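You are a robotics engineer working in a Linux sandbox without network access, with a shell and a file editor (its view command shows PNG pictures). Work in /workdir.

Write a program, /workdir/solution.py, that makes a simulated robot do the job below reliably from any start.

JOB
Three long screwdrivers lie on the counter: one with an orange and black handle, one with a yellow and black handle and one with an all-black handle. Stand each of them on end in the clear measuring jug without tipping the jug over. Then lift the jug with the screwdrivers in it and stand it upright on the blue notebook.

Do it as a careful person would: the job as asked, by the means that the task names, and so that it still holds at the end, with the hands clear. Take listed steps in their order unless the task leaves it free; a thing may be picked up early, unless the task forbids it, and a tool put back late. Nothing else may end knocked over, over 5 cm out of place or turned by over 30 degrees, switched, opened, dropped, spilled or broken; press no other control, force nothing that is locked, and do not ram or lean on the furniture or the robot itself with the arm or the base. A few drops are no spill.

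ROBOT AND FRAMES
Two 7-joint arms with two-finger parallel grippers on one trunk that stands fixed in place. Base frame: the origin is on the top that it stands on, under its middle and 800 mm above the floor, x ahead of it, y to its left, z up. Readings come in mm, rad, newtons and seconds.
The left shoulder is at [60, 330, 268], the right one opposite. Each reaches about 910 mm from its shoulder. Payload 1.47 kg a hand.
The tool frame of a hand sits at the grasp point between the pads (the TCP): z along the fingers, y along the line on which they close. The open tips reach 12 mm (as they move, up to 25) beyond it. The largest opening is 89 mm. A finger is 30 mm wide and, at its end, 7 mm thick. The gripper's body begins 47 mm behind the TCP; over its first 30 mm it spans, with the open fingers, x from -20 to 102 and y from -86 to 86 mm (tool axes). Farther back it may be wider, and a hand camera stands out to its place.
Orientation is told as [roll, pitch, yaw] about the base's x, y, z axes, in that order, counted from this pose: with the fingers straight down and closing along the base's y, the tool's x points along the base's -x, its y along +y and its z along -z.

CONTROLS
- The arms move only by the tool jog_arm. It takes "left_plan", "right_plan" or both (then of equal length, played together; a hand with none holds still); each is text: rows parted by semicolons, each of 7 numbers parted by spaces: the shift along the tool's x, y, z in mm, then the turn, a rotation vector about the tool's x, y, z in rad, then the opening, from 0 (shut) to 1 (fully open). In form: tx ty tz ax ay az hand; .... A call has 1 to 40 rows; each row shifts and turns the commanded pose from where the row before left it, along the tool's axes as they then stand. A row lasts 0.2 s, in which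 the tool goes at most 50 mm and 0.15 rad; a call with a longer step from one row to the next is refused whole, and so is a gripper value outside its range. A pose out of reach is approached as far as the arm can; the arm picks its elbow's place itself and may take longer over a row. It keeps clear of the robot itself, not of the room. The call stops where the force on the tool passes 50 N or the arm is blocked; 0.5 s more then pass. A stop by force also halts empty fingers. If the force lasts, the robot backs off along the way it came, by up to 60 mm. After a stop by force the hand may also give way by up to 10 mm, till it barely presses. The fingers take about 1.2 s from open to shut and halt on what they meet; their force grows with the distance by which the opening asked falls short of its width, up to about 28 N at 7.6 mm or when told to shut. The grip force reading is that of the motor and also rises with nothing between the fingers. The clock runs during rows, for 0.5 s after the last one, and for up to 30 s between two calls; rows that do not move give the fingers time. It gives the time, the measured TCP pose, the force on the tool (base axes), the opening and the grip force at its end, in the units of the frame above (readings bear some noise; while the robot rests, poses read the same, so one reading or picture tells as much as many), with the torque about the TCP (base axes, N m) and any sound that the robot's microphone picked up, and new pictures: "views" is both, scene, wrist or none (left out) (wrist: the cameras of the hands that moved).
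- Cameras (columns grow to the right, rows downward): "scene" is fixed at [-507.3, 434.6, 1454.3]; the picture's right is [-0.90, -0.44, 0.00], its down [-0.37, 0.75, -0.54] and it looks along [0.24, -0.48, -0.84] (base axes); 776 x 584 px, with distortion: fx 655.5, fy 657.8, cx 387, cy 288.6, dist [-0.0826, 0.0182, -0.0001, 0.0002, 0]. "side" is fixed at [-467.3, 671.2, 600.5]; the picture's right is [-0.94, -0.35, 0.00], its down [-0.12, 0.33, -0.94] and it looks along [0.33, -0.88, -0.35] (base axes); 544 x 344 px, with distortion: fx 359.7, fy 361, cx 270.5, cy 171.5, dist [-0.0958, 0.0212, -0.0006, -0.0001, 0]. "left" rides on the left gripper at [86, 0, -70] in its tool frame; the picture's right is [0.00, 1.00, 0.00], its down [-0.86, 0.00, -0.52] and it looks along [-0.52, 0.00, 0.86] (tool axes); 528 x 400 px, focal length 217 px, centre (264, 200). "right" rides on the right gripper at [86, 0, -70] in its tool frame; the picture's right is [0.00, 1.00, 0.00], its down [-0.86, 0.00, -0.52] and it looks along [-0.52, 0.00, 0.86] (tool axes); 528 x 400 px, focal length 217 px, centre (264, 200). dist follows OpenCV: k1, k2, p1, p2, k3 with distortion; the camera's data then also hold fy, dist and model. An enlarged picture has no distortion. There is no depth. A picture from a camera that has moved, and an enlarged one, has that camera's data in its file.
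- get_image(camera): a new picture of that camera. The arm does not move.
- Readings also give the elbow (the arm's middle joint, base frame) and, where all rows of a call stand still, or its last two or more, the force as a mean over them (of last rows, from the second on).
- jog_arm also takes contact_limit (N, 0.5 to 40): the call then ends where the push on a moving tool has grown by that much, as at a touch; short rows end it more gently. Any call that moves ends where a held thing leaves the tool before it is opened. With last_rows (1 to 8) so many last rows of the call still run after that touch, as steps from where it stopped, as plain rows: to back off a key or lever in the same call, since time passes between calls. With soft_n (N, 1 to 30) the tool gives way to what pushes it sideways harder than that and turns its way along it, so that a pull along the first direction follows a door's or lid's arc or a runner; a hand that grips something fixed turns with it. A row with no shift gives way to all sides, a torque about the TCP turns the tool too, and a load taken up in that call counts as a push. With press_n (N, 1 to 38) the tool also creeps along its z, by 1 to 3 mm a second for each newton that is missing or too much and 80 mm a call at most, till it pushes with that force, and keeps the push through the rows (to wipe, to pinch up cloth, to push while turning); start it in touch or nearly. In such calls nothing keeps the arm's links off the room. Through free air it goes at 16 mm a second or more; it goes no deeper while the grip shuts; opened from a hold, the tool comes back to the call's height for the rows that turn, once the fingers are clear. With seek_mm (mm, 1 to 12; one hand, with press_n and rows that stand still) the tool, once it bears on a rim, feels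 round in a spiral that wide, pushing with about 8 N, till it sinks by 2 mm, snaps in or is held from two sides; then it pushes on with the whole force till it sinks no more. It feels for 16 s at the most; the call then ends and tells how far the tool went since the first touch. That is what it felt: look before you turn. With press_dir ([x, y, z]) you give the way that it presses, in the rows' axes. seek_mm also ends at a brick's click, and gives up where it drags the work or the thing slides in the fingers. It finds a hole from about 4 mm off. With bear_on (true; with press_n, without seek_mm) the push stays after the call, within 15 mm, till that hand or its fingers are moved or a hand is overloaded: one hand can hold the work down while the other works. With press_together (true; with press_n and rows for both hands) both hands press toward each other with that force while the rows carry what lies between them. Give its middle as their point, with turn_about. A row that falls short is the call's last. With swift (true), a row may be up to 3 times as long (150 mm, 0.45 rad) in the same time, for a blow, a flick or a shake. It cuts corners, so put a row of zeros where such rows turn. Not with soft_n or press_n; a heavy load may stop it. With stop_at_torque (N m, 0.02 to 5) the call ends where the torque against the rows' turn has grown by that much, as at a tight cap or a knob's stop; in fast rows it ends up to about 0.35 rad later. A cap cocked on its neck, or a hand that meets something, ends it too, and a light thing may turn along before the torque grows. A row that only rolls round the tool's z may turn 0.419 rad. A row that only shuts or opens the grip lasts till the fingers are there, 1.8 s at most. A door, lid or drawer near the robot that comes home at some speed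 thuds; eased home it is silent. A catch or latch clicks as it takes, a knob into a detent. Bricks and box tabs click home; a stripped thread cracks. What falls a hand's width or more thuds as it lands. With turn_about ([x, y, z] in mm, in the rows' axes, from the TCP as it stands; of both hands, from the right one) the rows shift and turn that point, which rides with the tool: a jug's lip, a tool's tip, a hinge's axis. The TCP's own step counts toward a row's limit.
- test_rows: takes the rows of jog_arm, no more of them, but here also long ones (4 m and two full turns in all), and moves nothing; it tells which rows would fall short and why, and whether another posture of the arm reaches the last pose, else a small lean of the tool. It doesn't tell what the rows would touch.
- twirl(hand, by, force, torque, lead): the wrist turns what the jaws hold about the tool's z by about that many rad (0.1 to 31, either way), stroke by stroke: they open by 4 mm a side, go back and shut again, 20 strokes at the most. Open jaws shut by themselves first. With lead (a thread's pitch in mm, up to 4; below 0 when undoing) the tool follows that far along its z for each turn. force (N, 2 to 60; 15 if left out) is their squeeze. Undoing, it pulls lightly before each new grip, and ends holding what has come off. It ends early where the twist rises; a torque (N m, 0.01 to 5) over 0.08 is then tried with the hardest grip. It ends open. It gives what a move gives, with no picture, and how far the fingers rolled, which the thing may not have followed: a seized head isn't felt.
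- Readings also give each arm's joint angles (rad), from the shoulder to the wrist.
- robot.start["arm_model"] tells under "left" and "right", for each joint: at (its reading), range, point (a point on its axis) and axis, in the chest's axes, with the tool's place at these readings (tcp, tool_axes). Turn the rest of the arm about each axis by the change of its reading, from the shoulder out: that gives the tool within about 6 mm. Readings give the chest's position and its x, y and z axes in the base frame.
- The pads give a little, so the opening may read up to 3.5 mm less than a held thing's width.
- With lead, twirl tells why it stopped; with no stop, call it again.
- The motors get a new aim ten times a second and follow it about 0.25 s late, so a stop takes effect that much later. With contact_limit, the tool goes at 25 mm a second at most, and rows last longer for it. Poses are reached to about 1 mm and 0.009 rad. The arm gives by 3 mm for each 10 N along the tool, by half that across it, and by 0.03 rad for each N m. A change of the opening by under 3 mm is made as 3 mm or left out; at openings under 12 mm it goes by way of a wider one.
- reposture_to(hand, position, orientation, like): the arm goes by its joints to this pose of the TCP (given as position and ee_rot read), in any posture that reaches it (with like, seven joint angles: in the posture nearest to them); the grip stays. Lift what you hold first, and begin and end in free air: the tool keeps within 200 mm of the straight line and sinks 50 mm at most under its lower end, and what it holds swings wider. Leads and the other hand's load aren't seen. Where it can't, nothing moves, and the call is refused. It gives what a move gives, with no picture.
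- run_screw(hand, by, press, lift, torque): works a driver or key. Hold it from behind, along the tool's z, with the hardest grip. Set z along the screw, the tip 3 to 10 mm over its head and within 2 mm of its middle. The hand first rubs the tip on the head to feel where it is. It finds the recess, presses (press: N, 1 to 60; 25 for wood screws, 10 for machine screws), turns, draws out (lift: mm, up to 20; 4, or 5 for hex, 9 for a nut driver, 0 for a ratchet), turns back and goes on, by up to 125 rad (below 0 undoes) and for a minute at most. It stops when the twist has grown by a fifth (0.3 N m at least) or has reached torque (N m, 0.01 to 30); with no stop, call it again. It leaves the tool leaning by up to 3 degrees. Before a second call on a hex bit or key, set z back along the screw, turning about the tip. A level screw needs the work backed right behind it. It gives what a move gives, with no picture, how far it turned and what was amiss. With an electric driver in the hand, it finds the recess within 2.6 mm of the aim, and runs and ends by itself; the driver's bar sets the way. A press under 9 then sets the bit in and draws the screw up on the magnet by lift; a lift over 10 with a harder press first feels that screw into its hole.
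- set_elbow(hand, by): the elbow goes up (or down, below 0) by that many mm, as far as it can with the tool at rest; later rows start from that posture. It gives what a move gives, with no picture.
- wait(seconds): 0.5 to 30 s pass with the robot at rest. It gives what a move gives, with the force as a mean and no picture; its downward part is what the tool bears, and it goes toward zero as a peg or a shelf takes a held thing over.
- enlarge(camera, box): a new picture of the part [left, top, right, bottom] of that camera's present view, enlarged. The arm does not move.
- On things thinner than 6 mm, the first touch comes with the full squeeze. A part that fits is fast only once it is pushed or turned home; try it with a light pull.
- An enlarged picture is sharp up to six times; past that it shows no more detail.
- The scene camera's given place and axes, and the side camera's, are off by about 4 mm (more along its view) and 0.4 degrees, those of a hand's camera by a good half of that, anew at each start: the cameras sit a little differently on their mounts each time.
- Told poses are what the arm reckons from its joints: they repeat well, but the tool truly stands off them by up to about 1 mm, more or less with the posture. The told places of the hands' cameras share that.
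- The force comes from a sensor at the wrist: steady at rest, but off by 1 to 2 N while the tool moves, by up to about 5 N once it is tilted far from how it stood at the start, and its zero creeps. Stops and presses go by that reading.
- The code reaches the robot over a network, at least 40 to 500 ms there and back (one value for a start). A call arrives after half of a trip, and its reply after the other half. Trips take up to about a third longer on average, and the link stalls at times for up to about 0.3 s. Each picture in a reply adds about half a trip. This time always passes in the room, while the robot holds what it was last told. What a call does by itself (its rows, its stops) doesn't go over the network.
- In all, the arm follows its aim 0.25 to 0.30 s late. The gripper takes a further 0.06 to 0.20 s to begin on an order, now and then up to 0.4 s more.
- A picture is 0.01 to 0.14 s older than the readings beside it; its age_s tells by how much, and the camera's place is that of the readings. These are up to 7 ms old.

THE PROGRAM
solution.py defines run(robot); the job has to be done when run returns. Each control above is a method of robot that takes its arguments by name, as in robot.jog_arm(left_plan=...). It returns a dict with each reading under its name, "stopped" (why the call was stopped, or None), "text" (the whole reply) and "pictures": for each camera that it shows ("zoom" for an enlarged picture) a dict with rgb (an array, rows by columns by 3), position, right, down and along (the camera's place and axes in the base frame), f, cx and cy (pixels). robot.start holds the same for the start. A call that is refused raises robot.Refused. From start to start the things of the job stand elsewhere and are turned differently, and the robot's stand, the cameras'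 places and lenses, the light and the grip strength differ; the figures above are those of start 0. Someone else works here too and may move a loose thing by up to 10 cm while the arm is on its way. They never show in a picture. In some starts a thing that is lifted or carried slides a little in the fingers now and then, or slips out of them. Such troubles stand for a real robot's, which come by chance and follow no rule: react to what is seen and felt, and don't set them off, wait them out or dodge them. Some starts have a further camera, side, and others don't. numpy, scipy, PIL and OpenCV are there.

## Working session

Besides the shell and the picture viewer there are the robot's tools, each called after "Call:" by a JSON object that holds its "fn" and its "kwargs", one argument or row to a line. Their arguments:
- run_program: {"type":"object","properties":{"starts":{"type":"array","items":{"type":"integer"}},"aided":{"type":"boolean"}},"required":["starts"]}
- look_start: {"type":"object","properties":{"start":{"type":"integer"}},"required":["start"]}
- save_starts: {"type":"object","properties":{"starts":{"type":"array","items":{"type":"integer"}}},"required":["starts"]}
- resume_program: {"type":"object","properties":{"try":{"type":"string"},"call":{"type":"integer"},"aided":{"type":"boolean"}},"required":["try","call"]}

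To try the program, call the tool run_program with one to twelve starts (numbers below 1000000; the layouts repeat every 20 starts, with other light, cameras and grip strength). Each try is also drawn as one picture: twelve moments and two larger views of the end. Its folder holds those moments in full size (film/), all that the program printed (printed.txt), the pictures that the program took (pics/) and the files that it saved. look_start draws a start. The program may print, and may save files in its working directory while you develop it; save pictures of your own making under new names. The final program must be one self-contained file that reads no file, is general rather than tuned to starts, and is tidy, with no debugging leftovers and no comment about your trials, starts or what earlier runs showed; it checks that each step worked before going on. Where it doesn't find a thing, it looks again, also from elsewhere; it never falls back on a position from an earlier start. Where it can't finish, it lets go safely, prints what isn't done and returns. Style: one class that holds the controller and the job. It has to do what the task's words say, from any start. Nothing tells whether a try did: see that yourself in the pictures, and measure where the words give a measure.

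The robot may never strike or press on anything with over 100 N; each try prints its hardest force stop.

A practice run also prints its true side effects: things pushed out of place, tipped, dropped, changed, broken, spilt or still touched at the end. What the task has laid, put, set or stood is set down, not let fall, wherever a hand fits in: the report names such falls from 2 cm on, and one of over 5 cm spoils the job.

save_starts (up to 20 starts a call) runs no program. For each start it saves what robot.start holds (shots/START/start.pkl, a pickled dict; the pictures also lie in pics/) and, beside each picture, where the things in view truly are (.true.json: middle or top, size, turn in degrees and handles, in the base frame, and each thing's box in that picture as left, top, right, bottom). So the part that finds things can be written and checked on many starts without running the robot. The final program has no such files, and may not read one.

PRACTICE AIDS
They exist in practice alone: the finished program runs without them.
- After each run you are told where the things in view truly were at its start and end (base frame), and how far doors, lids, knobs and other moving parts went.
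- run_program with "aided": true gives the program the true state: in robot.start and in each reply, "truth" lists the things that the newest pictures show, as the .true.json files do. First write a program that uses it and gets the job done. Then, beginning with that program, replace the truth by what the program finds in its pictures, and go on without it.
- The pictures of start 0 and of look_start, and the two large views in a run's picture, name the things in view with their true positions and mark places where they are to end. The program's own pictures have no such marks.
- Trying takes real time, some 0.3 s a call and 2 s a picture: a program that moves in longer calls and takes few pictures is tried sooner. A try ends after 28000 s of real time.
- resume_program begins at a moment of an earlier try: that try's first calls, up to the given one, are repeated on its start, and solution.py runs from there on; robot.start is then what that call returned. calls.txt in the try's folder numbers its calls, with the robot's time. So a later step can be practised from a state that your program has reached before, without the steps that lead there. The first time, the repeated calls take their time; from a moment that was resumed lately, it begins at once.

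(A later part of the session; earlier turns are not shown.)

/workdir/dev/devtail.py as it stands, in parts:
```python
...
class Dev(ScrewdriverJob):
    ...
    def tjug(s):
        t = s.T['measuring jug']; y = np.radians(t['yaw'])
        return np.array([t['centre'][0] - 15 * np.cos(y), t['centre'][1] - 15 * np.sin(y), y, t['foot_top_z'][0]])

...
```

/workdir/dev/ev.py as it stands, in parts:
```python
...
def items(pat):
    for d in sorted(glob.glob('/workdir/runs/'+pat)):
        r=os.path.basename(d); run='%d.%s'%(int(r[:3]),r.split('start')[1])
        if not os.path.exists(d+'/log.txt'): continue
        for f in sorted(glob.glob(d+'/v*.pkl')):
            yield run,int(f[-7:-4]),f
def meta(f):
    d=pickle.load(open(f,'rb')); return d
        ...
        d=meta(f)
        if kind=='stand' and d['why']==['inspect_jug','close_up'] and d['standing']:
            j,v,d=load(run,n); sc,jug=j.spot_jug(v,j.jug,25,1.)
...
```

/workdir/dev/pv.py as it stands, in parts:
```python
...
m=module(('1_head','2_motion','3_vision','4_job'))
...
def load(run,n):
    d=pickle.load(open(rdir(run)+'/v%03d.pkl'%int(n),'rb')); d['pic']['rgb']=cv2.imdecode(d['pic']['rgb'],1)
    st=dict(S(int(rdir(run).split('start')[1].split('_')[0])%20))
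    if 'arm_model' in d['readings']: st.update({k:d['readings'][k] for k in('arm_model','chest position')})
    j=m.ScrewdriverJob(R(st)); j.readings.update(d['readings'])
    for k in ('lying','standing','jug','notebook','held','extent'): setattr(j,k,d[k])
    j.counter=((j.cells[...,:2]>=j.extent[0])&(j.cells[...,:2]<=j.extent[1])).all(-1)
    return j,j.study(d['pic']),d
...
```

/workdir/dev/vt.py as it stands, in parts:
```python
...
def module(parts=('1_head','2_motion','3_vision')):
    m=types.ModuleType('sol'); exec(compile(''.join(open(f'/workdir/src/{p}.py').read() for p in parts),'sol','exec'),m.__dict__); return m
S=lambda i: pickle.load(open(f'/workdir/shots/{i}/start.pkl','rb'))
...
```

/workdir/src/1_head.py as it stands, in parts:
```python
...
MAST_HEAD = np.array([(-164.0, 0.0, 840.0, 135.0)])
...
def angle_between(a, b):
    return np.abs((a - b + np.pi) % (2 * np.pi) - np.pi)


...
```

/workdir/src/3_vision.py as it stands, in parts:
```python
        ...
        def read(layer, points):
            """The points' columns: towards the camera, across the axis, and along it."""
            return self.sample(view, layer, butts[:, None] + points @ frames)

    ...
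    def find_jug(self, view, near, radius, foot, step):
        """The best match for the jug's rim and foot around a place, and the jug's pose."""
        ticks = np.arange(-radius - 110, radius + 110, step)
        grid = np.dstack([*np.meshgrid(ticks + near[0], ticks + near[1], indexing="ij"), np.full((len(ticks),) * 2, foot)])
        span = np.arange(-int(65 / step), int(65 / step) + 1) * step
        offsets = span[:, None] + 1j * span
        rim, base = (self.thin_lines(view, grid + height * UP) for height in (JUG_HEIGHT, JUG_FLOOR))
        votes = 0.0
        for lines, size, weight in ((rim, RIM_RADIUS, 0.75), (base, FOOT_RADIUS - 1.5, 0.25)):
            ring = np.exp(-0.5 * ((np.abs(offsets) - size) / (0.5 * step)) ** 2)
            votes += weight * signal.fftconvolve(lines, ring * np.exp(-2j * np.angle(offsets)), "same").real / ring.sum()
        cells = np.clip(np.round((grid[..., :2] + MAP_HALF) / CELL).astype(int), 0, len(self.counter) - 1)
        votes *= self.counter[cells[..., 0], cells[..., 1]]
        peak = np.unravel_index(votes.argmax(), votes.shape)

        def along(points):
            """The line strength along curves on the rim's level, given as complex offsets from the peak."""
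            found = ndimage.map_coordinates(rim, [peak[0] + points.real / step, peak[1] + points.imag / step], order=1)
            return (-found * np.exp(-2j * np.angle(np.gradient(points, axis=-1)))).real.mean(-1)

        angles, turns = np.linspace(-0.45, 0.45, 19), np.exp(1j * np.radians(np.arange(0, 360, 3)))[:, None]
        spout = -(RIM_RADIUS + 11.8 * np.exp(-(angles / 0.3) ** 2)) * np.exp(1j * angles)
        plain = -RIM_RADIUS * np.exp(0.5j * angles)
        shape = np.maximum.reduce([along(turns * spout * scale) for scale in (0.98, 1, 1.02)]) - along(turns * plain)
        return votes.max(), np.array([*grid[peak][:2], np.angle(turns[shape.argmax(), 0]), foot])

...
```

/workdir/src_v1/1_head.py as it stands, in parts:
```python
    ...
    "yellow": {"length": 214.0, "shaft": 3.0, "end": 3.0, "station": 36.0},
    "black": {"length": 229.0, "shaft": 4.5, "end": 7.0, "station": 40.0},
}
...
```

```bash
cd /workdir
sed -i 's/"black": {"length": 229.0, "shaft": 4.5,/"black": {"length": 229.0, "shaft": 3.8,/' src/1_head.py; cd dev; python ev2.py held2 '006*' | grep " b " | cut -c1-90; cat fake.py; cat fakeall.sh
```

```text
6.0 80 b flip+1 0.92  -1  -3 | 0.83  -2  -7 | 0.80  -3  10 | 0.81  -2  -7
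6.10 51 b flip+1 0.87  -1 -17 | 0.81  -1 -17 | 0.79  -1 -17 | 0.80  -1 -17
6.16 44 b flip-1 0.24 -14  17 | 0.22 -14  18 | 0.26 -115 151 | 0.30 -62  10
6.19 103 b flip+1 0.92  -4   7 | 0.82  -4   9 | 0.82  -4   8 | 0.82  -5 -47
6.19 116 b flip+1 0.92  -2  -5 | 0.84  -2  -7 | 0.82  -2  -7 | 0.83  -2 -20
6.6 40 b flip+1 0.89   0 -11 | 0.81   0 -12 | 0.79   0 -13 | 0.80  -1 -35
"""kinematic fake robot: truth in place of vision"""
import sys; sys.path.insert(0,'/workdir/dev')
from vt import *
from scipy.spatial.transform import Rotation as Rot
m=module(('1_head','2_motion','3_vision','4_job'))
class Fake:
    class Refused(Exception): pass
    def __init__(s,st): s.start=st; s.n=0; s.len=0
    def out(s,h,q,**k):
        P=s.j.tool_pose(h,q)
        return {h+'_joint angles':q,h+'_position':P[:3,3],h+'_ee_rot':Rot.from_matrix(P[:3,:3]@m.TOOL_AT_REST).as_euler('xyz'),'stopped':None,**k}
    def reposture_to(s,hand,position,like,orientation):
        s.n+=1; s.len+=np.linalg.norm(np.array(like)-s.j.joints(hand)); return s.out(hand,np.array(like))
    def wait(s,seconds): return {h+'_wrist_force':[0,0,-4*(s.j.opening[h]==0)] for h in m.HANDS}
    def jog_arm(s,left_plan=None,right_plan=None,contact_limit=None):
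        h='left' if left_plan else 'right'; rows=np.array([r.split() for r in (left_plan or right_plan).split(';')],float); P=s.j.pose(h); q=s.j.joints(h)
        for r in rows:
            E=np.eye(4); E[:3,3]=r[:3]; E[:3,:3]=Rot.from_rotvec(r[3:6]).as_matrix(); P=P@E
            Q,ok=s.j.solve(h,P[None],q[None],20); q=Q[0]
            if not ok[0]: print('   !! short')
        return s.out(h,q,**{h+'_finger_gap':rows[-1,6]*89 or (33.7 if len(s.j.standing)<3 else 2)})
class J(m.ScrewdriverJob):
    def snap(s,c): return s.v0
    def inspect(s,hand,thing):
        s.look_at(hand,s.place_of(thing),400 if thing=='jug' else 330)
        # pretend the look carved the surroundings, save the lamp side
        return s.v0
    def inspect_jug(s,hand,names):
        s.inspect(hand,'jug')
        for n,(b,a) in s.standing.items():
            L=m.DRIVERS[n]['length']; tip=b+L*a; tip[2]=s.jug[3]+3; c=np.r_[s.jug[:2],s.jug[3]+145]; o=m.unit((b-c)*[1,1,0]); a=m.unit(tip-c-42*o); s.standing[n]=(tip-L*a,a)
    def check_jug_in_place(s,h): pass
    def check_driver_in_place(s,h,n): pass
    def survey(s,views):
        for v in views: s.carve(v)
        s.v0=dict(views[-1]); s.v0['shine']=s.v0['shine']*0; T=s.T
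        s.lying={n:tdriver(T,n) for n in m.DRIVERS}; s.jug=tjug(T); s.notebook=np.r_[T['notebook']['centre'][:2],np.radians(T['notebook']['yaw'])]
        sg=np.sign(s.notebook[0]); oy={6:-400,16:-400,18:-400,10:-200,7:-100,19:-100,9:-50,5:-50,1:-50}.get(s.i,0)
        x,y=s.cells[...,0]*sg,s.cells[...,1]*sg-oy
        s.heights[(y>165)&(x<540)|(y>340)|(y>70)&(x<420)]=0
        s.update_map()
    def travel_to_best(s,hand,options):
        t=time.time(); n=s.robot.n; k=super().travel_to_best(hand,options); c=[o for o in options if o[1]==k][0]
        P=s.pose(hand); print('   %-12s %s opts %2d cost %.1f moves %d (%.1fs) at %s z %s x %s q %s'%(sys._getframe(1).f_code.co_name,hand[0],len(options),c[0],s.robot.n-n,time.time()-t,P[:3,3].round(),P[:3,2].round(1),P[:3,0].round(1),c[2].round(1))) if V or sys._getframe(1).f_code.co_name not in('look_at',) else 0
        return k
V='-v' in sys.argv
for i in [int(a) for a in sys.argv[1:] if a!='-v']:
    r=Fake(S(i)); j=J(r); r.j=j; j.T=truth(i); j.i=i; t=time.time(); print('start',i); j.run(); print('   time %.0f moves %d len %.0f'%(time.time()-t,r.n,r.len),flush=True)
cd /workdir; export OMP_NUM_THREADS=1; (python dev/fake.py 0 1 2 3 4 5 6 7 8 9 > /tmp/f1.txt 2>&1 & python dev/fake.py 10 11 12 13 14 15 16 17 18 19 > /tmp/f2.txt 2>&1; wait); cat /tmp/f1.txt /tmp/f2.txt | grep -v park | sed -E 's/ +opts +/ /; s/ cost / /; s/ moves ([0-9]+) \(.*/ m\1/; s/stand_in_jug/S/; s/pick_up/P/; s/move_jug/J/' | tr -s ' ' | tr '\n' '|' | sed 's/start/\nstart/g'
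```

```bash
cd /workdir && for f in runs/00[56]_*/log.txt; do echo -n "$(basename $(dirname $f)): "; grep -A1 -E "jug [0-9]+ check_jug_in_place" $f | grep -E "^   jug" | awk '{printf "%s%s ", ($3=="jug_in_scene"?"s":"| h"), $4}'; echo; done; cd dev; cat > yaw.py <<'E'
from ev import *
import re
src=''.join(open(f'/workdir/src/{p}.py').read() for p in ('1_head','2_motion','3_vision','4_job')).replace("        return votes.max(), np.array([*grid","        self.shape = shape\n        return votes.max(), np.array([*grid")
exec(compile(src,'sol','exec'),m.__dict__)
out={}
for run,n,f in items(sys.argv[1]):
    d=meta(f)
    if d['why'][-1] not in('close_up','look_at') or (d['why'][-1]=='look_at' and n%2): continue
    j,v,d=load(run,n); J=tjug(d['T']); 
    sc,jug=j.find_jug(v,J,25,J[3],1. if d['why'][-1]=='close_up' and d['cam']!='scene' else 2.)
    if sc<.33 or np.linalg.norm(jug[:2]-J[:2])>20: continue
    near=m.angle_between(np.radians(np.arange(0,360,3)),J[2]); out.setdefault((d['why'][0],d['why'][-1],len(j.standing)>1),[]).append((j.shape[near<.12].max(),j.shape[near>.4].max()))
for k,x in out.items(): x=np.array(x); print(k,len(x),np.percentile(x[:,0],[0,10,50,100]).round(2),np.percentile(x[:,1],[50,90,100]).round(2),np.sort(x[:,0]-x[:,1])[:4].round(2))
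E
python yaw.py '006*'
```

```text
005_start9: | h0.10 s0.63 | h0.14 s0.58 | h0.25 s0.57 | h0.29 s0.57 
006_start0: | h0.14 s0.61 | h0.14 s0.52 | h0.23 s0.45 | h0.15 s0.37 
006_start10: | h0.24 s0.63 | h0.00 s0.58 | h0.00 s0.55 | h0.23 s0.53 
006_start12: | h0.17 s0.71 | h0.24 s0.66 
006_start16: | h0.23 s0.68 | h0.19 s0.68 | h0.00 s0.58 | h0.32 s0.62 
006_start19: | h0.19 s0.62 | h0.16 s0.58 | h0.17 s0.57 | h0.01 s0.51 | h0.44 
006_start3: | h0.22 s0.28 | h0.00 s0.29 | h0.00 s0.56 | h0.00 s0.12 
006_start6: | h0.10 s0.59 | h0.31 s0.53 | h0.06 s0.54 
006_start7: | h0.13 s0.64 
('inspect', 'look_at', False) 29 [0.   0.18 0.67 0.93] [0.08 0.44 0.71] [-0.5  -0.16 -0.14 -0.1 ]
('inspect_jug', 'close_up', False) 32 [0.47 0.85 0.96 1.05] [-0.11  0.29  0.39] [0.27 0.47 0.5  0.64]
('jug_in_scene', 'close_up', False) 48 [0.18 0.55 0.83 1.03] [-0.03  0.35  0.62] [0.12 0.2  0.22 0.24]
('inspect_jug', 'close_up', True) 20 [0.4  0.47 0.84 1.06] [0.21 0.27 0.28] [0.22 0.24 0.28 0.33]
('jug_in_scene', 'close_up', True) 23 [0.06 0.18 0.61 0.93] [0.33 0.55 0.65] [-0.55 -0.49 -0.2  -0.16]
('inspect', 'look_at', True) 17 [0.   0.32 0.8  1.04] [0.28 0.53 0.61] [-0.21 -0.12 -0.06 -0.06]
('inspect_jug', 'look_at', False) 1 [0.63 0.63 0.63 0.63] [0.34 0.34 0.34] [0.29]
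('inspect_jug', 'look_at', True) 2 [0.89 0.9  0.96 1.04] [0.14 0.18 0.18] [0.78 0.85]
```

```bash
cd /workdir; wc -l src/*.py dev/*.py; cat src/1_head.py
```

```text
   181 src/1_head.py
   354 src/2_motion.py
   274 src/3_vision.py
   444 src/4_job.py
     4 src/5_tail.py
    64 dev/base.py
    41 dev/carve.py
    37 dev/col.py
   101 dev/devtail.py
    42 dev/e1.py
    29 dev/e2.py
    29 dev/ev.py
    62 dev/ev2.py
    48 dev/fake.py
    42 dev/kin0.py
    36 dev/ov.py
    35 dev/pv.py
    10 dev/selfc.py
    19 dev/selfd.py
    13 dev/show.py
    32 dev/vt.py
    13 dev/yaw.py
  1910 total
"""Stand three screwdrivers in the measuring jug, then stand the jug on the notebook.

Things are found by fitting their shapes to the pictures. Each screwdriver is taken near the butt, lowered
tip first until it touches the jug's floor, and left leaning on the rim. The jug is then pinched at a free
part of its wall and carried low. All moves are planned against a sphere model of the robot and a height
map of the counter. Lengths are in mm, angles in rad, and poses are 4 x 4 matrices in the base frame.
"""
import itertools

import cv2
import numpy as np
from scipy import ndimage, signal
from scipy.spatial.transform import Rotation

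UP = np.array([0.0, 0.0, 1.0])
HANDS = ("left", "right")
NO_SPHERES = np.zeros((0, 4))

# The robot. Capsules are (end, end, radius); the arm's are given per link for the right arm at zero
# joint angles, from the shoulder. The left arm is its mirror image.
TOOL_AT_REST = np.diag([-1.0, 1.0, -1.0])
FULL_GAP = 89.0
CAMERA_IN_TOOL = np.array([86.0, 0.0, -70.0])
JOINT_LEVERS = np.array([600.0, 600.0, 450.0, 500.0, 250.0, 300.0, 150.0])
LINK_CAPSULES = {
    0: [((0, 0, -232), (0, 0, -110), 48), ((-55, 0, -243), (-80, 0, -243), 24)],
    1: [((0, 0, -75), (0, 0, 0), 50), ((0, 30, 0), (0, 30, 0), 52)],
    2: [((0, 75, 0), (0, 80, 100), 50), ((0, 40, 108), (0, 0, 115), 50), ((0, 0, 150), (0, 0, 190), 48)],
    3: [((10, 0, 225), (20, 0, 260), 47), ((52, 0, 293), (52, 0, 293), 47)],
    4: [((52, -34, 293), (52, -68, 293), 47), ((32, -67, 316), (-25, -65, 385), 46),
        ((-25, -32, 392), (-25, 0, 400), 45), ((-25, 0, 440), (-25, 0, 480), 44)],
    5: [((-25, -15, 505), (-25, -58, 575), 40), ((-25, -60, 605), (-25, -62, 635), 40)],
    6: [((-25, 0, 635), (-101, 0, 630), 44), ((-101, 0, 660), (-101, 0, 720), 42)],
}
MAST_CAPSULES = [((0, 0, 25), (0, 0, 60), 50), ((-90, 0, 100), (50, 0, 100), 40), ((0, 0, 100), (-162, 0, 695), 26),
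                 ((-162, 0, 695), (-164, 0, 860), 30)]
MAST_HEAD = np.array([(-164.0, 0.0, 840.0, 135.0)])
HAND_BODY = np.array([(0, -24, -72, 29), (0, 24, -72, 29), (0, 0, -70, 27), (0, -20, -100, 33), (0, 20, -100, 33),
                      (0, -14, -128, 35), (0, 14, -128, 35), (0, -45, -166, 13), (0, 45, -166, 13),
                      (-45, 0, -92, 22), (-45, 0, -112, 22), (45, 0, -115, 10), (62, 0, -102, 10),
                      (86, 0, -84, 21)], float)
FINGER_SPHERES = 18
SELF_MARGIN = 8.0
ARM_MARGIN = 12.0
TRAVEL_MARGIN = 25.0

# The things. A screwdriver's pose is (butt, unit axis towards the tip); stations are counted from the butt.
DRIVERS = {
    "orange": {"length": 204.0, "shaft": 3.0, "end": 3.0, "station": 32.0},
    "yellow": {"length": 214.0, "shaft": 3.0, "end": 3.0, "station": 36.0},
    "black": {"length": 229.0, "shaft": 3.8, "end": 7.0, "station": 40.0},
}
HANDLE_PROFILE = ([0, 2, 6, 12, 55, 70, 83, 98, 104, 107], [4, 10, 14.5, 16.7, 16.3, 14.5, 12.5, 13.5, 12, 5])
HANDLE_SEAMS, HANDLE_SPHERES, LYING_HEIGHT = (17.5, 83.0), 7, 15.5
# The jug's pose is (x, y, direction of its handle, height of its foot).
JUG_HEIGHT, JUG_FLOOR, RIM_RADIUS, FOOT_RADIUS = 145.0, 3.0, 59.0, 49.0
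JUG_CAPSULES = [((68, 0, 127), (88, 0, 125), 12), ((93, 0, 112), (93, 0, 42), 12),
                ((-56, -20, 141), (-68, 0, 141), 5), ((-56, 20, 141), (-68, 0, 141), 5)]
NOTEBOOK_HALF, NOTEBOOK_TOP = np.array([77.5, 105.0]), 13.0

# The map of the room.
CELL, MAP_HALF, MAP_TOP, FLAT_CLUTTER = 10.0, 1100.0, 200.0, 20.0
END_WALL_GAP = 85.0

# Matches that count as seen.
SEEN_DRIVER, SEEN_STANDING, SEEN_JUG, SEEN_NOTEBOOK = 0.42, 0.3, 0.33, 0.55

# The hand's openings, and how the job is done.
PICK_GAPS, RELEASE_GAP, PINCH_GAP = (62.0, 48.0), 54.0, 28.0
HOVER, CARRY_HEIGHT, PINCH_DEPTH = 85.0, 36.0, 10.0


def unit(vectors):
    vectors = np.asarray(vectors, float)
    return vectors / np.maximum(np.linalg.norm(vectors, axis=-1, keepdims=True), 1e-9)


def heading(angles):
    angles = np.asarray(angles, float)
    return np.stack([np.cos(angles), np.sin(angles), np.zeros_like(angles)], -1)


def bearing(vectors):
    return np.arctan2(vectors[..., 1], vectors[..., 0])


def angle_between(a, b):
    return np.abs((a - b + np.pi) % (2 * np.pi) - np.pi)


def lattice(*values):
    return np.array(list(itertools.product(*values)), float)


def ramp(values, zero, one):
    return np.clip((values - zero) / (one - zero), 0.0, 1.0)


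def make_pose(origin, z_axis, x_hint):
    """Poses with the given z axes and with x axes as near to the hints as can be."""
    origin, z_axis, x_hint = np.broadcast_arrays(origin, unit(z_axis), x_hint)
    y_axis = unit(np.cross(z_axis, x_hint))
    pose = np.zeros(origin.shape[:-1] + (4, 4))
    pose[..., :3, :] = np.stack([np.cross(y_axis, z_axis), y_axis, z_axis, origin], -1)
    pose[..., 3, 3] = 1.0
    return pose


def shifted(pose, shift):
    pose = np.array(pose)
    pose[..., :3, 3] += shift
    return pose


def placed(pose, spheres):
    """Spheres (x, y, z, radius), given in a pose's frame, in the frame that the pose is given in."""
    centres = spheres[:, :3] @ np.swapaxes(pose[..., :3, :3], -1, -2) + pose[..., None, :3, 3]
    return np.concatenate([centres, np.broadcast_to(spheres[:, 3:], centres.shape[:-1] + (1,))], -1)


def carried(pose, driver):
    """A screwdriver's butt and axis, given in a pose's frame, in the frame that the pose is given in."""
    return pose[:3, :3] @ driver[0] + pose[:3, 3], pose[:3, :3] @ driver[1]


def capsule_spheres(capsules):
    rows = []
    for start, end, radius in capsules:
        count = int(np.ceil(np.linalg.norm(np.subtract(end, start)) / (0.9 * radius + 3))) + 1
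        rows += [(*centre, radius) for centre in np.linspace(start, end, count)]
    return np.array(rows)


def sphere_gaps(spheres, others):
    """The distance from each sphere's surface to the nearest surface among the others."""
    spheres, others = spheres.astype(np.float32), others.astype(np.float32)
    a, b = spheres[..., :3], others[..., :3]
    squares = a @ (-2 * np.swapaxes(b, -1, -2)) + (a * a).sum(-1)[..., None] + (b * b).sum(-1)[..., None, :]
    return (np.sqrt(np.abs(squares)) - others[..., None, :, 3]).min(-1, initial=1e3) - spheres[..., 3]


def refine(score, guess, steps, rounds=6):
    """Climb from a guess to the nearest peak of a score that takes many parameter rows at once."""
    offsets = lattice(*[(0, -1, 1)] * len(guess)) * steps
    for _ in range(rounds):
        for _ in range(3):
            values = score(guess + offsets)
            guess = guess + offsets[values.argmax()]
            if values.argmax() == 0:
                break
        offsets = offsets * 0.55
    return values.max(), guess


class NoWay(RuntimeError):
    pass


class ScrewdriverJob:
    """The controller and the job. A step that fails raises RuntimeError and is tried anew by its caller."""

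    def __init__(self, robot):
        self.robot = robot
        self.readings = dict(robot.start)
        self.random = np.random.default_rng(0)
        self.arms = {hand: self.read_arm(hand) for hand in HANDS}
        self.opening = {hand: FULL_GAP for hand in HANDS}
        self.load = {hand: NO_SPHERES for hand in HANDS}
        self.lying, self.standing = {}, {}
        self.jug = self.notebook = self.held = None
        self.scene_error = np.zeros(2)
        self.setbacks = dict.fromkeys([*DRIVERS, "jug"], 0)
        scene = robot.start["pictures"]["scene"]
        self.focus = scene["position"] - scene["along"] * scene["position"][2] / scene["along"][2]
        ticks = np.arange(-MAP_HALF, MAP_HALF + 1, CELL)
        self.cells = lattice(ticks, ticks, [0]).reshape(len(ticks), len(ticks), 3)
        self.heights = np.full(self.cells.shape[:2], MAP_TOP)
        self.counter = np.zeros(self.cells.shape[:2], bool)
        self.extent = self.clutter_distance = None
        self.walls = []
```

```bash
cd /workdir; cat src/2_motion.py
```

```text
    # ------------------------------------------------------------------ readings and kinematics

    def call(self, control, **arguments):
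        reply = getattr(self.robot, control)(**arguments)
        self.readings.update(reply)
        return reply

    def joints(self, hand):
        return np.array(self.readings[hand + "_joint angles"], float)

    def gap(self, hand):
        return self.readings[hand + "_finger_gap"]

    def pose(self, hand):
        pose = np.eye(4)
        pose[:3, :3] = Rotation.from_euler("xyz", self.readings[hand + "_ee_rot"]).as_matrix() @ TOOL_AT_REST
        pose[:3, 3] = self.readings[hand + "_position"]
        return pose

    def borne_weight(self, hand):
        return -self.call("wait", seconds=0.6)[hand + "_wrist_force"][2]

    def read_arm(self, hand):
        """The arm's joint screws, limits and link spheres, all in the base frame at the model's readings."""
        model = self.robot.start["arm_model"][hand]
        axes, points = unit(model["axis"]), np.array(model["point"]) + self.robot.start["chest position"]
        twists = np.zeros((7, 4, 4))
        twists[:, :3, :3] = np.cross(np.eye(3), axes[:, None])
        twists[:, :3, 3] = np.cross(points, axes)
        tool = make_pose(np.add(model["tcp"], self.robot.start["chest position"]), model["tool_axes"][2],
                         model["tool_axes"][0])
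        limits = np.array(model["range"]) + [0.1, -0.1]
        limits[3, 0] = 0.6
        arm = {"axes": axes, "points": points, "twists": twists, "tool": tool, "at": np.array(model["at"]),
               "limits": limits, "shoulder": points[0]}
        upright = self.link_frames(arm, np.zeros(7))
        arm["links"] = [placed(np.linalg.inv(upright[link]),
                               capsule_spheres(capsules) * [1, np.sign(axes[0, 2]), 1, 1] + [*points[0], 0])
                        for link, capsules in LINK_CAPSULES.items()]
        arm["first"] = np.cumsum([0] + [len(spheres) for spheres in arm["links"]])
        return arm

    @staticmethod
    def link_frames(arm, joints):
        """How each of the seven links has moved, and as an eighth frame the tool's pose."""
        turn = (joints - arm["at"])[..., None, None]
        steps = np.eye(4) + np.sin(turn) * arm["twists"] + (1 - np.cos(turn)) * (arm["twists"] @ arm["twists"])
        frames = [np.broadcast_to(np.eye(4), joints.shape[:-1] + (4, 4))]
        for joint in range(7):
            frames.append(frames[-1] @ steps[..., joint, :, :])
        frames[7] = frames[7] @ arm["tool"]
        return np.stack(frames, -3)

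    def tool_pose(self, hand, joints):
        return self.link_frames(self.arms[hand], joints)[..., 7, :, :]

    def jacobian(self, hand, joints):
        """The tool's poses and Jacobians, with shifts counted in units of 300 mm."""
        arm = self.arms[hand]
        frames = self.link_frames(arm, joints)
        axes = (frames[:, :7, :3, :3] @ arm["axes"][..., None])[..., 0]
        points = (frames[:, :7, :3, :3] @ arm["points"][..., None])[..., 0] + frames[:, :7, :3, 3]
        shifts = np.cross(axes, frames[:, 7:, :3, 3] - points) / 300
        return frames[:, 7], np.concatenate([shifts, axes], -1).swapaxes(1, 2)

    def solve(self, hand, goals, seeds, rounds):
        """Joint angles near the seeds that reach the goal poses, and which of them do."""
        low, high = self.arms[hand]["limits"].T
        joints, errors = np.array(seeds), np.ones(len(seeds))
        active = np.arange(len(seeds))
        for _ in range(rounds):
            poses, jacobians = self.jacobian(hand, joints[active])
            turns = Rotation.from_matrix(goals[active, :3, :3] @ poses[:, :3, :3].swapaxes(1, 2)).as_rotvec()
            error = np.concatenate([(goals[active, :3, 3] - poses[:, :3, 3]) / 300, turns], -1)
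            errors[active] = np.linalg.norm(error, axis=1)
            going = errors[active] > 1e-3
            active, error, jacobians = active[going], error[going], jacobians[going]
            if not len(active):
                break
            damping = (1e-3 + 0.03 * errors[active, None, None]) * np.eye(6)
            step = jacobians.swapaxes(1, 2) @ np.linalg.solve(jacobians @ jacobians.swapaxes(1, 2) + damping,
                                                              error[..., None])
            joints[active] = np.clip(joints[active] + np.clip(step[..., 0], -0.5, 0.5), low, high)
        return joints, errors < 4e-3

    # ------------------------------------------------------------------ shapes and clearances

    @staticmethod
    def hand_spheres(gap):
        """The hand in the tool's frame; the fingers come first."""
        half, reach = gap / 2, 25 - 13 * (min(gap, FULL_GAP) / FULL_GAP) ** 2.7
        finger = [(x, half + 3.5, reach - 4, 4) for x in (-11.5, 0, 11.5)]
        finger += [(x, half + 6, reach - back, 7) for x in (-8.5, 8.5) for back in (15, 30)]
        finger += [(x, half + 10, reach - 46, 10) for x in (-6, 6)]
        knuckle = [(0, half + 25, reach - 61, 12), (0, 42 + 0.39 * gap, reach - 69 - 0.14 * gap, 12)]
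        parts = [np.array(part) * [1, side, 1, 1] for part in (finger, knuckle) for side in (-1, 1)]
        return np.vstack(parts + [HAND_BODY])

    @staticmethod
    def driver_spheres(name, driver):
        size = DRIVERS[name]
        handle, shaft = np.linspace(15, 96, HANDLE_SPHERES), np.linspace(112, size["length"] - size["end"], 14)
        radii = np.r_[np.interp(handle, *HANDLE_PROFILE) + 0.5, np.full(14, size["shaft"] + 1)]
        radii[-3:] = size["end"] + 1
        return np.c_[driver[0] + np.r_[handle, shaft][:, None] * driver[1], radii]

    @staticmethod
    def jug_pose(jug):
        return make_pose([jug[0], jug[1], jug[3]], UP, heading(jug[2]))

    def jug_spheres(self):
        """The jug and what stands in it, as a load."""
        rings = [np.c_[heading(np.arange(12) * np.pi / 6) * (radius - 15) + height * UP, np.full(12, 17.0)]
                 for radius, height in ((FOOT_RADIUS, 17), (54, 70), (RIM_RADIUS, 130))]
        body = placed(self.jug_pose(self.jug), np.vstack(rings + [capsule_spheres(JUG_CAPSULES)]))
        return np.vstack([body] + [self.driver_spheres(*item) for item in self.standing.items()])

    def arm_spheres(self, hand, joints, tool_spheres):
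        arm = self.arms[hand]
        frames = self.link_frames(arm, joints)
        return np.concatenate([placed(frames[..., link, :, :], spheres)
                               for link, spheres in enumerate(arm["links"] + [tool_spheres])], -2)

    def present_spheres(self, hand):
        return self.arm_spheres(hand, self.joints(hand), self.hand_spheres(self.gap(hand)))

    def room_gaps(self, hand, spheres, without=(), low=False):
        """Each sphere's clearance from all but this arm. With low, the counter's top is left out."""
        other = HANDS[hand == "left"]
        solids = [capsule_spheres(MAST_CAPSULES), MAST_HEAD, self.present_spheres(other)]
        solids += [self.driver_spheres(name, driver) for name, driver in self.lying.items() if name not in without]
        centres, radii = spheres[..., :3], spheres[..., 3]
        distance = np.full(radii.shape, 1e3)
        if self.jug is not None and "jug" not in without:
            solids += [placed(self.jug_pose(self.jug), capsule_spheres(JUG_CAPSULES))]
            solids += [self.driver_spheres(*item) for item in self.standing.items()]
            height = centres[..., 2] - self.jug[3]
            level = np.clip(height, 0, JUG_HEIGHT)
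            wall = FOOT_RADIUS + (RIM_RADIUS - FOOT_RADIUS) * level / JUG_HEIGHT
            distance = np.hypot(np.linalg.norm(centres[..., :2] - self.jug[:2], axis=-1) - wall, height - level) - 1.5
        for normal, offset in self.walls:
            distance = np.minimum(distance, offset - centres @ normal)
        if not low:
            distance = np.minimum(distance, centres[..., 2] - FLAT_CLUTTER / 2)
        index = np.moveaxis((centres + [MAP_HALF, MAP_HALF, 0]) / CELL, -1, 0)
        distance = np.minimum(distance, ndimage.map_coordinates(self.clutter_distance, index, order=1, cval=1e3))
        solids, flat = np.vstack(solids), centres.reshape(-1, 3)
        near = (np.abs(solids[:, :3] - np.clip(solids[:, :3], flat.min(0), flat.max(0))) < 150).all(1)
        return np.minimum(distance - radii, sphere_gaps(spheres, solids[near]))

    def tool_clearance(self, hand, poses, tool_spheres, without=(), low=False):
        """The clearance of the hand and its load. With low, the fingers and the load may near the counter."""
        spheres = placed(poses, tool_spheres)
        gaps = self.room_gaps(hand, spheres, without, low).min(-1)
        if low:
            body = spheres[..., FINGER_SPHERES:len(self.hand_spheres(0)), :]
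            gaps = np.minimum(gaps, (body[..., 2] - body[..., 3]).min(-1) - FLAT_CLUTTER / 2)
        return gaps

    def arm_clearance(self, hand, joints, tool_spheres):
        """The links' clearance from the room, and the clearance of the whole arm from itself."""
        first = self.arms[hand]["first"]
        spheres = self.arm_spheres(hand, joints, tool_spheres)
        room = self.room_gaps(hand, spheres[..., first[2]:first[7], :]).min(-1) - ARM_MARGIN
        own = [sphere_gaps(spheres[..., first[outer]:, :], spheres[..., first[low]:first[high], :]).min(-1)
               for outer, low, high in ((4, 0, 2), (5, 2, 3), (6, 3, 4), (7, 4, 6))]
        return room, np.min(own, 0) - SELF_MARGIN

    def tool_spheres(self, hand):
        return np.vstack([self.hand_spheres(self.gap(hand)), self.load[hand]])

    # ------------------------------------------------------------------ planning

    def follow(self, hand, legs, starts, tool_spheres):
        """The cost of following each leg (a run of poses) from a posture; infinite where the arm cannot."""
        low, high = self.arms[hand]["limits"].T
        costs, joints = np.zeros(len(legs)), np.array(starts)
        alive = np.arange(len(legs))
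        for step in range(legs.shape[1]):
            solved, reached = self.solve(hand, legs[alive, step], joints[alive], 12)
            reached &= np.abs(solved - joints[alive]).max(1) < 0.7
            costs[alive[~reached]] = np.inf
            alive, solved = alive[reached], solved[reached]
            if not len(alive):
                break
            room, own = self.arm_clearance(hand, solved, tool_spheres)
            slack = np.minimum(solved - low, high - solved).min(1)
            agility = np.linalg.svd(self.jacobian(hand, solved)[1], compute_uv=False)[:, -1]
            cost = 2 * ramp(room, 50, 0) ** 2 + ramp(own, 20, 0) + 2 * ramp(slack, 0.25, 0) + 2 * ramp(agility, 0.2, 0.05)
            costs[alive] = np.maximum(costs[alive], np.where(np.minimum(room, own) > 0, cost, np.inf))
            joints[alive] = solved
            alive = alive[np.isfinite(costs[alive])]
            if not len(alive):
                break
        return costs

    def postures(self, hand, legs, tool_spheres, tries=14, travel=0.35):
        """For each leg the best posture to begin it in, with its cost including the way there."""
        arm, present = self.arms[hand], self.joints(hand)
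        goals = np.repeat(legs, tries, 0)
        seeds = self.random.uniform([-3, -1.2, -3, 1.2, -2, 0.3, -3], [3, 1.2, 3, 2.8, 2, 2.2, 3], (len(goals), 7))
        outward = bearing(goals[:, 0, :3, 3] - arm["shoulder"]) * np.sign(arm["axes"][0, 2])
        seeds[:, 2] = (outward - seeds[:, 0] + np.pi) % (2 * np.pi) - np.pi
        seeds[::tries] = present
        seeds[1::tries, :6] = present[:6]
        joints, reached = self.solve(hand, goals[:, 0], np.clip(seeds, *arm["limits"].T), 35)
        costs = np.full(len(goals), np.inf)
        if reached.any():
            costs[reached] = self.follow(hand, goals[reached], joints[reached], tool_spheres)
        elbow = placed(self.link_frames(arm, joints)[:, 3], np.c_[arm["points"][3:4], [0]])[:, 0, 2]
        costs += travel * np.linalg.norm((joints - present) * JOINT_LEVERS, axis=1) / 400 + ramp(elbow, 480, 250)
        best = costs.reshape(-1, tries).argmin(1) + np.arange(len(legs)) * tries
        return joints[best], costs[best]

    def ranked(self, hand, legs, costs, tool_spheres, count=40, travel=0.35):
        """The reachable ones among the cheapest legs, best first, as (cost, index, posture)."""
        order = np.argsort(costs)[:4 * count]
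        order = order[np.isfinite(costs[order])]
        for batch in np.split(order, np.arange(count, len(order), count)):
            if len(batch):
                joints, extra = self.postures(hand, legs[batch], tool_spheres, travel=travel)
                found = [item for item in zip(costs[batch] + extra, batch, joints) if np.isfinite(item[0])]
                if found:
                    return sorted(found, key=lambda item: item[0])
        return []

    @staticmethod
    def between(start, end):
        return np.linspace(start, end, int(np.linalg.norm((end - start) * JOINT_LEVERS) / 20) + 2)

    def route(self, hand, goal):
        """Postures that lead clear of everything to the goal (two random trees that meet), or None."""
        start, spheres = self.joints(hand), self.tool_spheres(hand)

        def margins(joints):
            poses = self.tool_pose(hand, joints)
            room, own = self.arm_clearance(hand, joints, spheres)
            return np.stack([self.tool_clearance(hand, poses, spheres), room, own], -1)

        ends = np.array([start, goal])
        wanted = np.array([TRAVEL_MARGIN, 10.0, 0.0])
        shortfall = np.maximum(wanted + 3 - margins(ends), 0)

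        def clear_part(a, b):
            joints = self.between(a, b)
            nearness = ramp(np.linalg.norm((joints[:, None] - ends) * JOINT_LEVERS, axis=-1), 350, 100)
            blocked = (margins(joints) < wanted - (nearness[..., None] * shortfall).max(1)).any(1)
            return joints[:blocked.argmax()] if blocked.any() else joints

        def is_clear(a, b):
            return len(clear_part(a, b)) == len(self.between(a, b))

        def grow(tree, target):
            nearest = min(tree, key=lambda path: np.linalg.norm((path[-1] - target) * JOINT_LEVERS))
            part = clear_part(nearest[-1], target)
            arrived = len(part) > 0 and np.allclose(part[-1], target)
            if arrived or len(part) > 5:
                tree.append(nearest + [part[-1 if arrived else -3]])
                return tree[-1], arrived
            return None, False

        if is_clear(start, goal):
            return [goal]
        trees, paths = ([[start]], [[goal]]), []
        for attempt in range(400):
            sample = start + (goal - start) * self.random.random() + self.random.normal(0, 0.25 + attempt / 150, 7)
            grown, _ = grow(trees[attempt % 2], np.clip(sample, *self.arms[hand]["limits"].T))
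            if grown:
                met, arrived = grow(trees[1 - attempt % 2], grown[-1])
                if arrived:
                    paths.append(met + grown[-2::-1] if attempt % 2 else grown + met[-2::-1])
            if len(paths) >= 4 or (paths and attempt > 100):
                break
        if not paths:
            return None
        path = min(paths, key=lambda path: np.linalg.norm(np.diff(path, axis=0) * JOINT_LEVERS, axis=1).sum())
        path = [point for a, b in zip(path, path[1:]) for point in np.linspace(a, b, 4)[1:]]
        corners = [start]
        while path:
            skip = next((k for k in range(len(path) - 1, 0, -1) if is_clear(corners[-1], path[k])), 0)
            corners.append(path[skip])
            path = path[skip + 1:]
        return corners[1:]

    # ------------------------------------------------------------------ moving

    def stride(self, hand, corner):
        """The farthest posture towards a corner to which the tool's way is nearly straight."""
        start = self.joints(hand)
        for share in (1.0, 0.5, 0.33, 0.25, 0.15):
            end = start + share * (corner - start)
            way = self.tool_pose(hand, np.linspace(start, end, 9))[:, :3, 3]
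            bow = np.linalg.norm(way - np.linspace(way[0], way[-1], 9), axis=1).max()
            if bow < 100 and way[:, 2].min() > min(way[0, 2], way[-1, 2]) - 30 and np.abs(end - start).max() < 2.2:
                break
        return end, share == 1.0

    def travel(self, hand, goal):
        """Go by the joints to a posture. Returns False if there is no way there."""
        for _ in range(4):
            corners = self.route(hand, goal)
            if corners is None:
                return False
            while corners:
                target, at_corner = self.stride(hand, corners[0])
                pose = self.tool_pose(hand, target)
                try:
                    reply = self.call("reposture_to", hand=hand, position=pose[:3, 3].tolist(), like=target.tolist(),
                                      orientation=Rotation.from_matrix(pose[:3, :3] @ TOOL_AT_REST).as_euler("xyz").tolist())
                except self.robot.Refused:
                    return False
                if reply["stopped"]:
                    raise RuntimeError(reply["stopped"])
                corners = corners[at_corner:]
                if corners and np.abs(self.joints(hand) - target).max() > 0.25:
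                    break
            if not corners:
                return True
        return False

    def travel_to_best(self, hand, options):
        """Go to the first of the ranked options that there is a way to, and return its index."""
        for _, index, posture in options[:6]:
            if self.travel(hand, posture):
                return index
        raise NoWay(f"the {hand} arm finds no way")

    def glide(self, hand, poses, step=25.0, touch=None):
        """Move the tool along straight lines through the poses. Returns why it stopped early, or None."""
        rows, present = [], self.pose(hand)
        for pose in poses:
            shift = pose[:3, 3] - present[:3, 3]
            turn = Rotation.from_matrix(present[:3, :3].T @ pose[:3, :3]).as_rotvec()
            count = int(max(np.linalg.norm(shift), np.linalg.norm(turn) * 250) / step) + 1
            for row in range(count):
                axes = present[:3, :3] @ Rotation.from_rotvec(turn * row / count).as_matrix()
                rows.append([*(shift @ axes / count), *(turn / count), self.opening[hand] / FULL_GAP])
            present = pose
        return self.play(hand, rows, **({"contact_limit": touch} if touch else {}))

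    def play(self, hand, rows, **options):
        for first in range(0, len(rows), 40):
            plan = "; ".join(" ".join(f"{value:.4f}" for value in row) for row in rows[first:first + 40])
            stopped = self.call("jog_arm", **{hand + "_plan": plan}, **options)["stopped"]
            if stopped:
                return stopped
        return None

    def set_opening(self, hand, gap):
        if gap != self.opening[hand]:
            self.opening[hand] = gap
            self.play(hand, [[0, 0, 0, 0, 0, 0, gap / FULL_GAP]])
```

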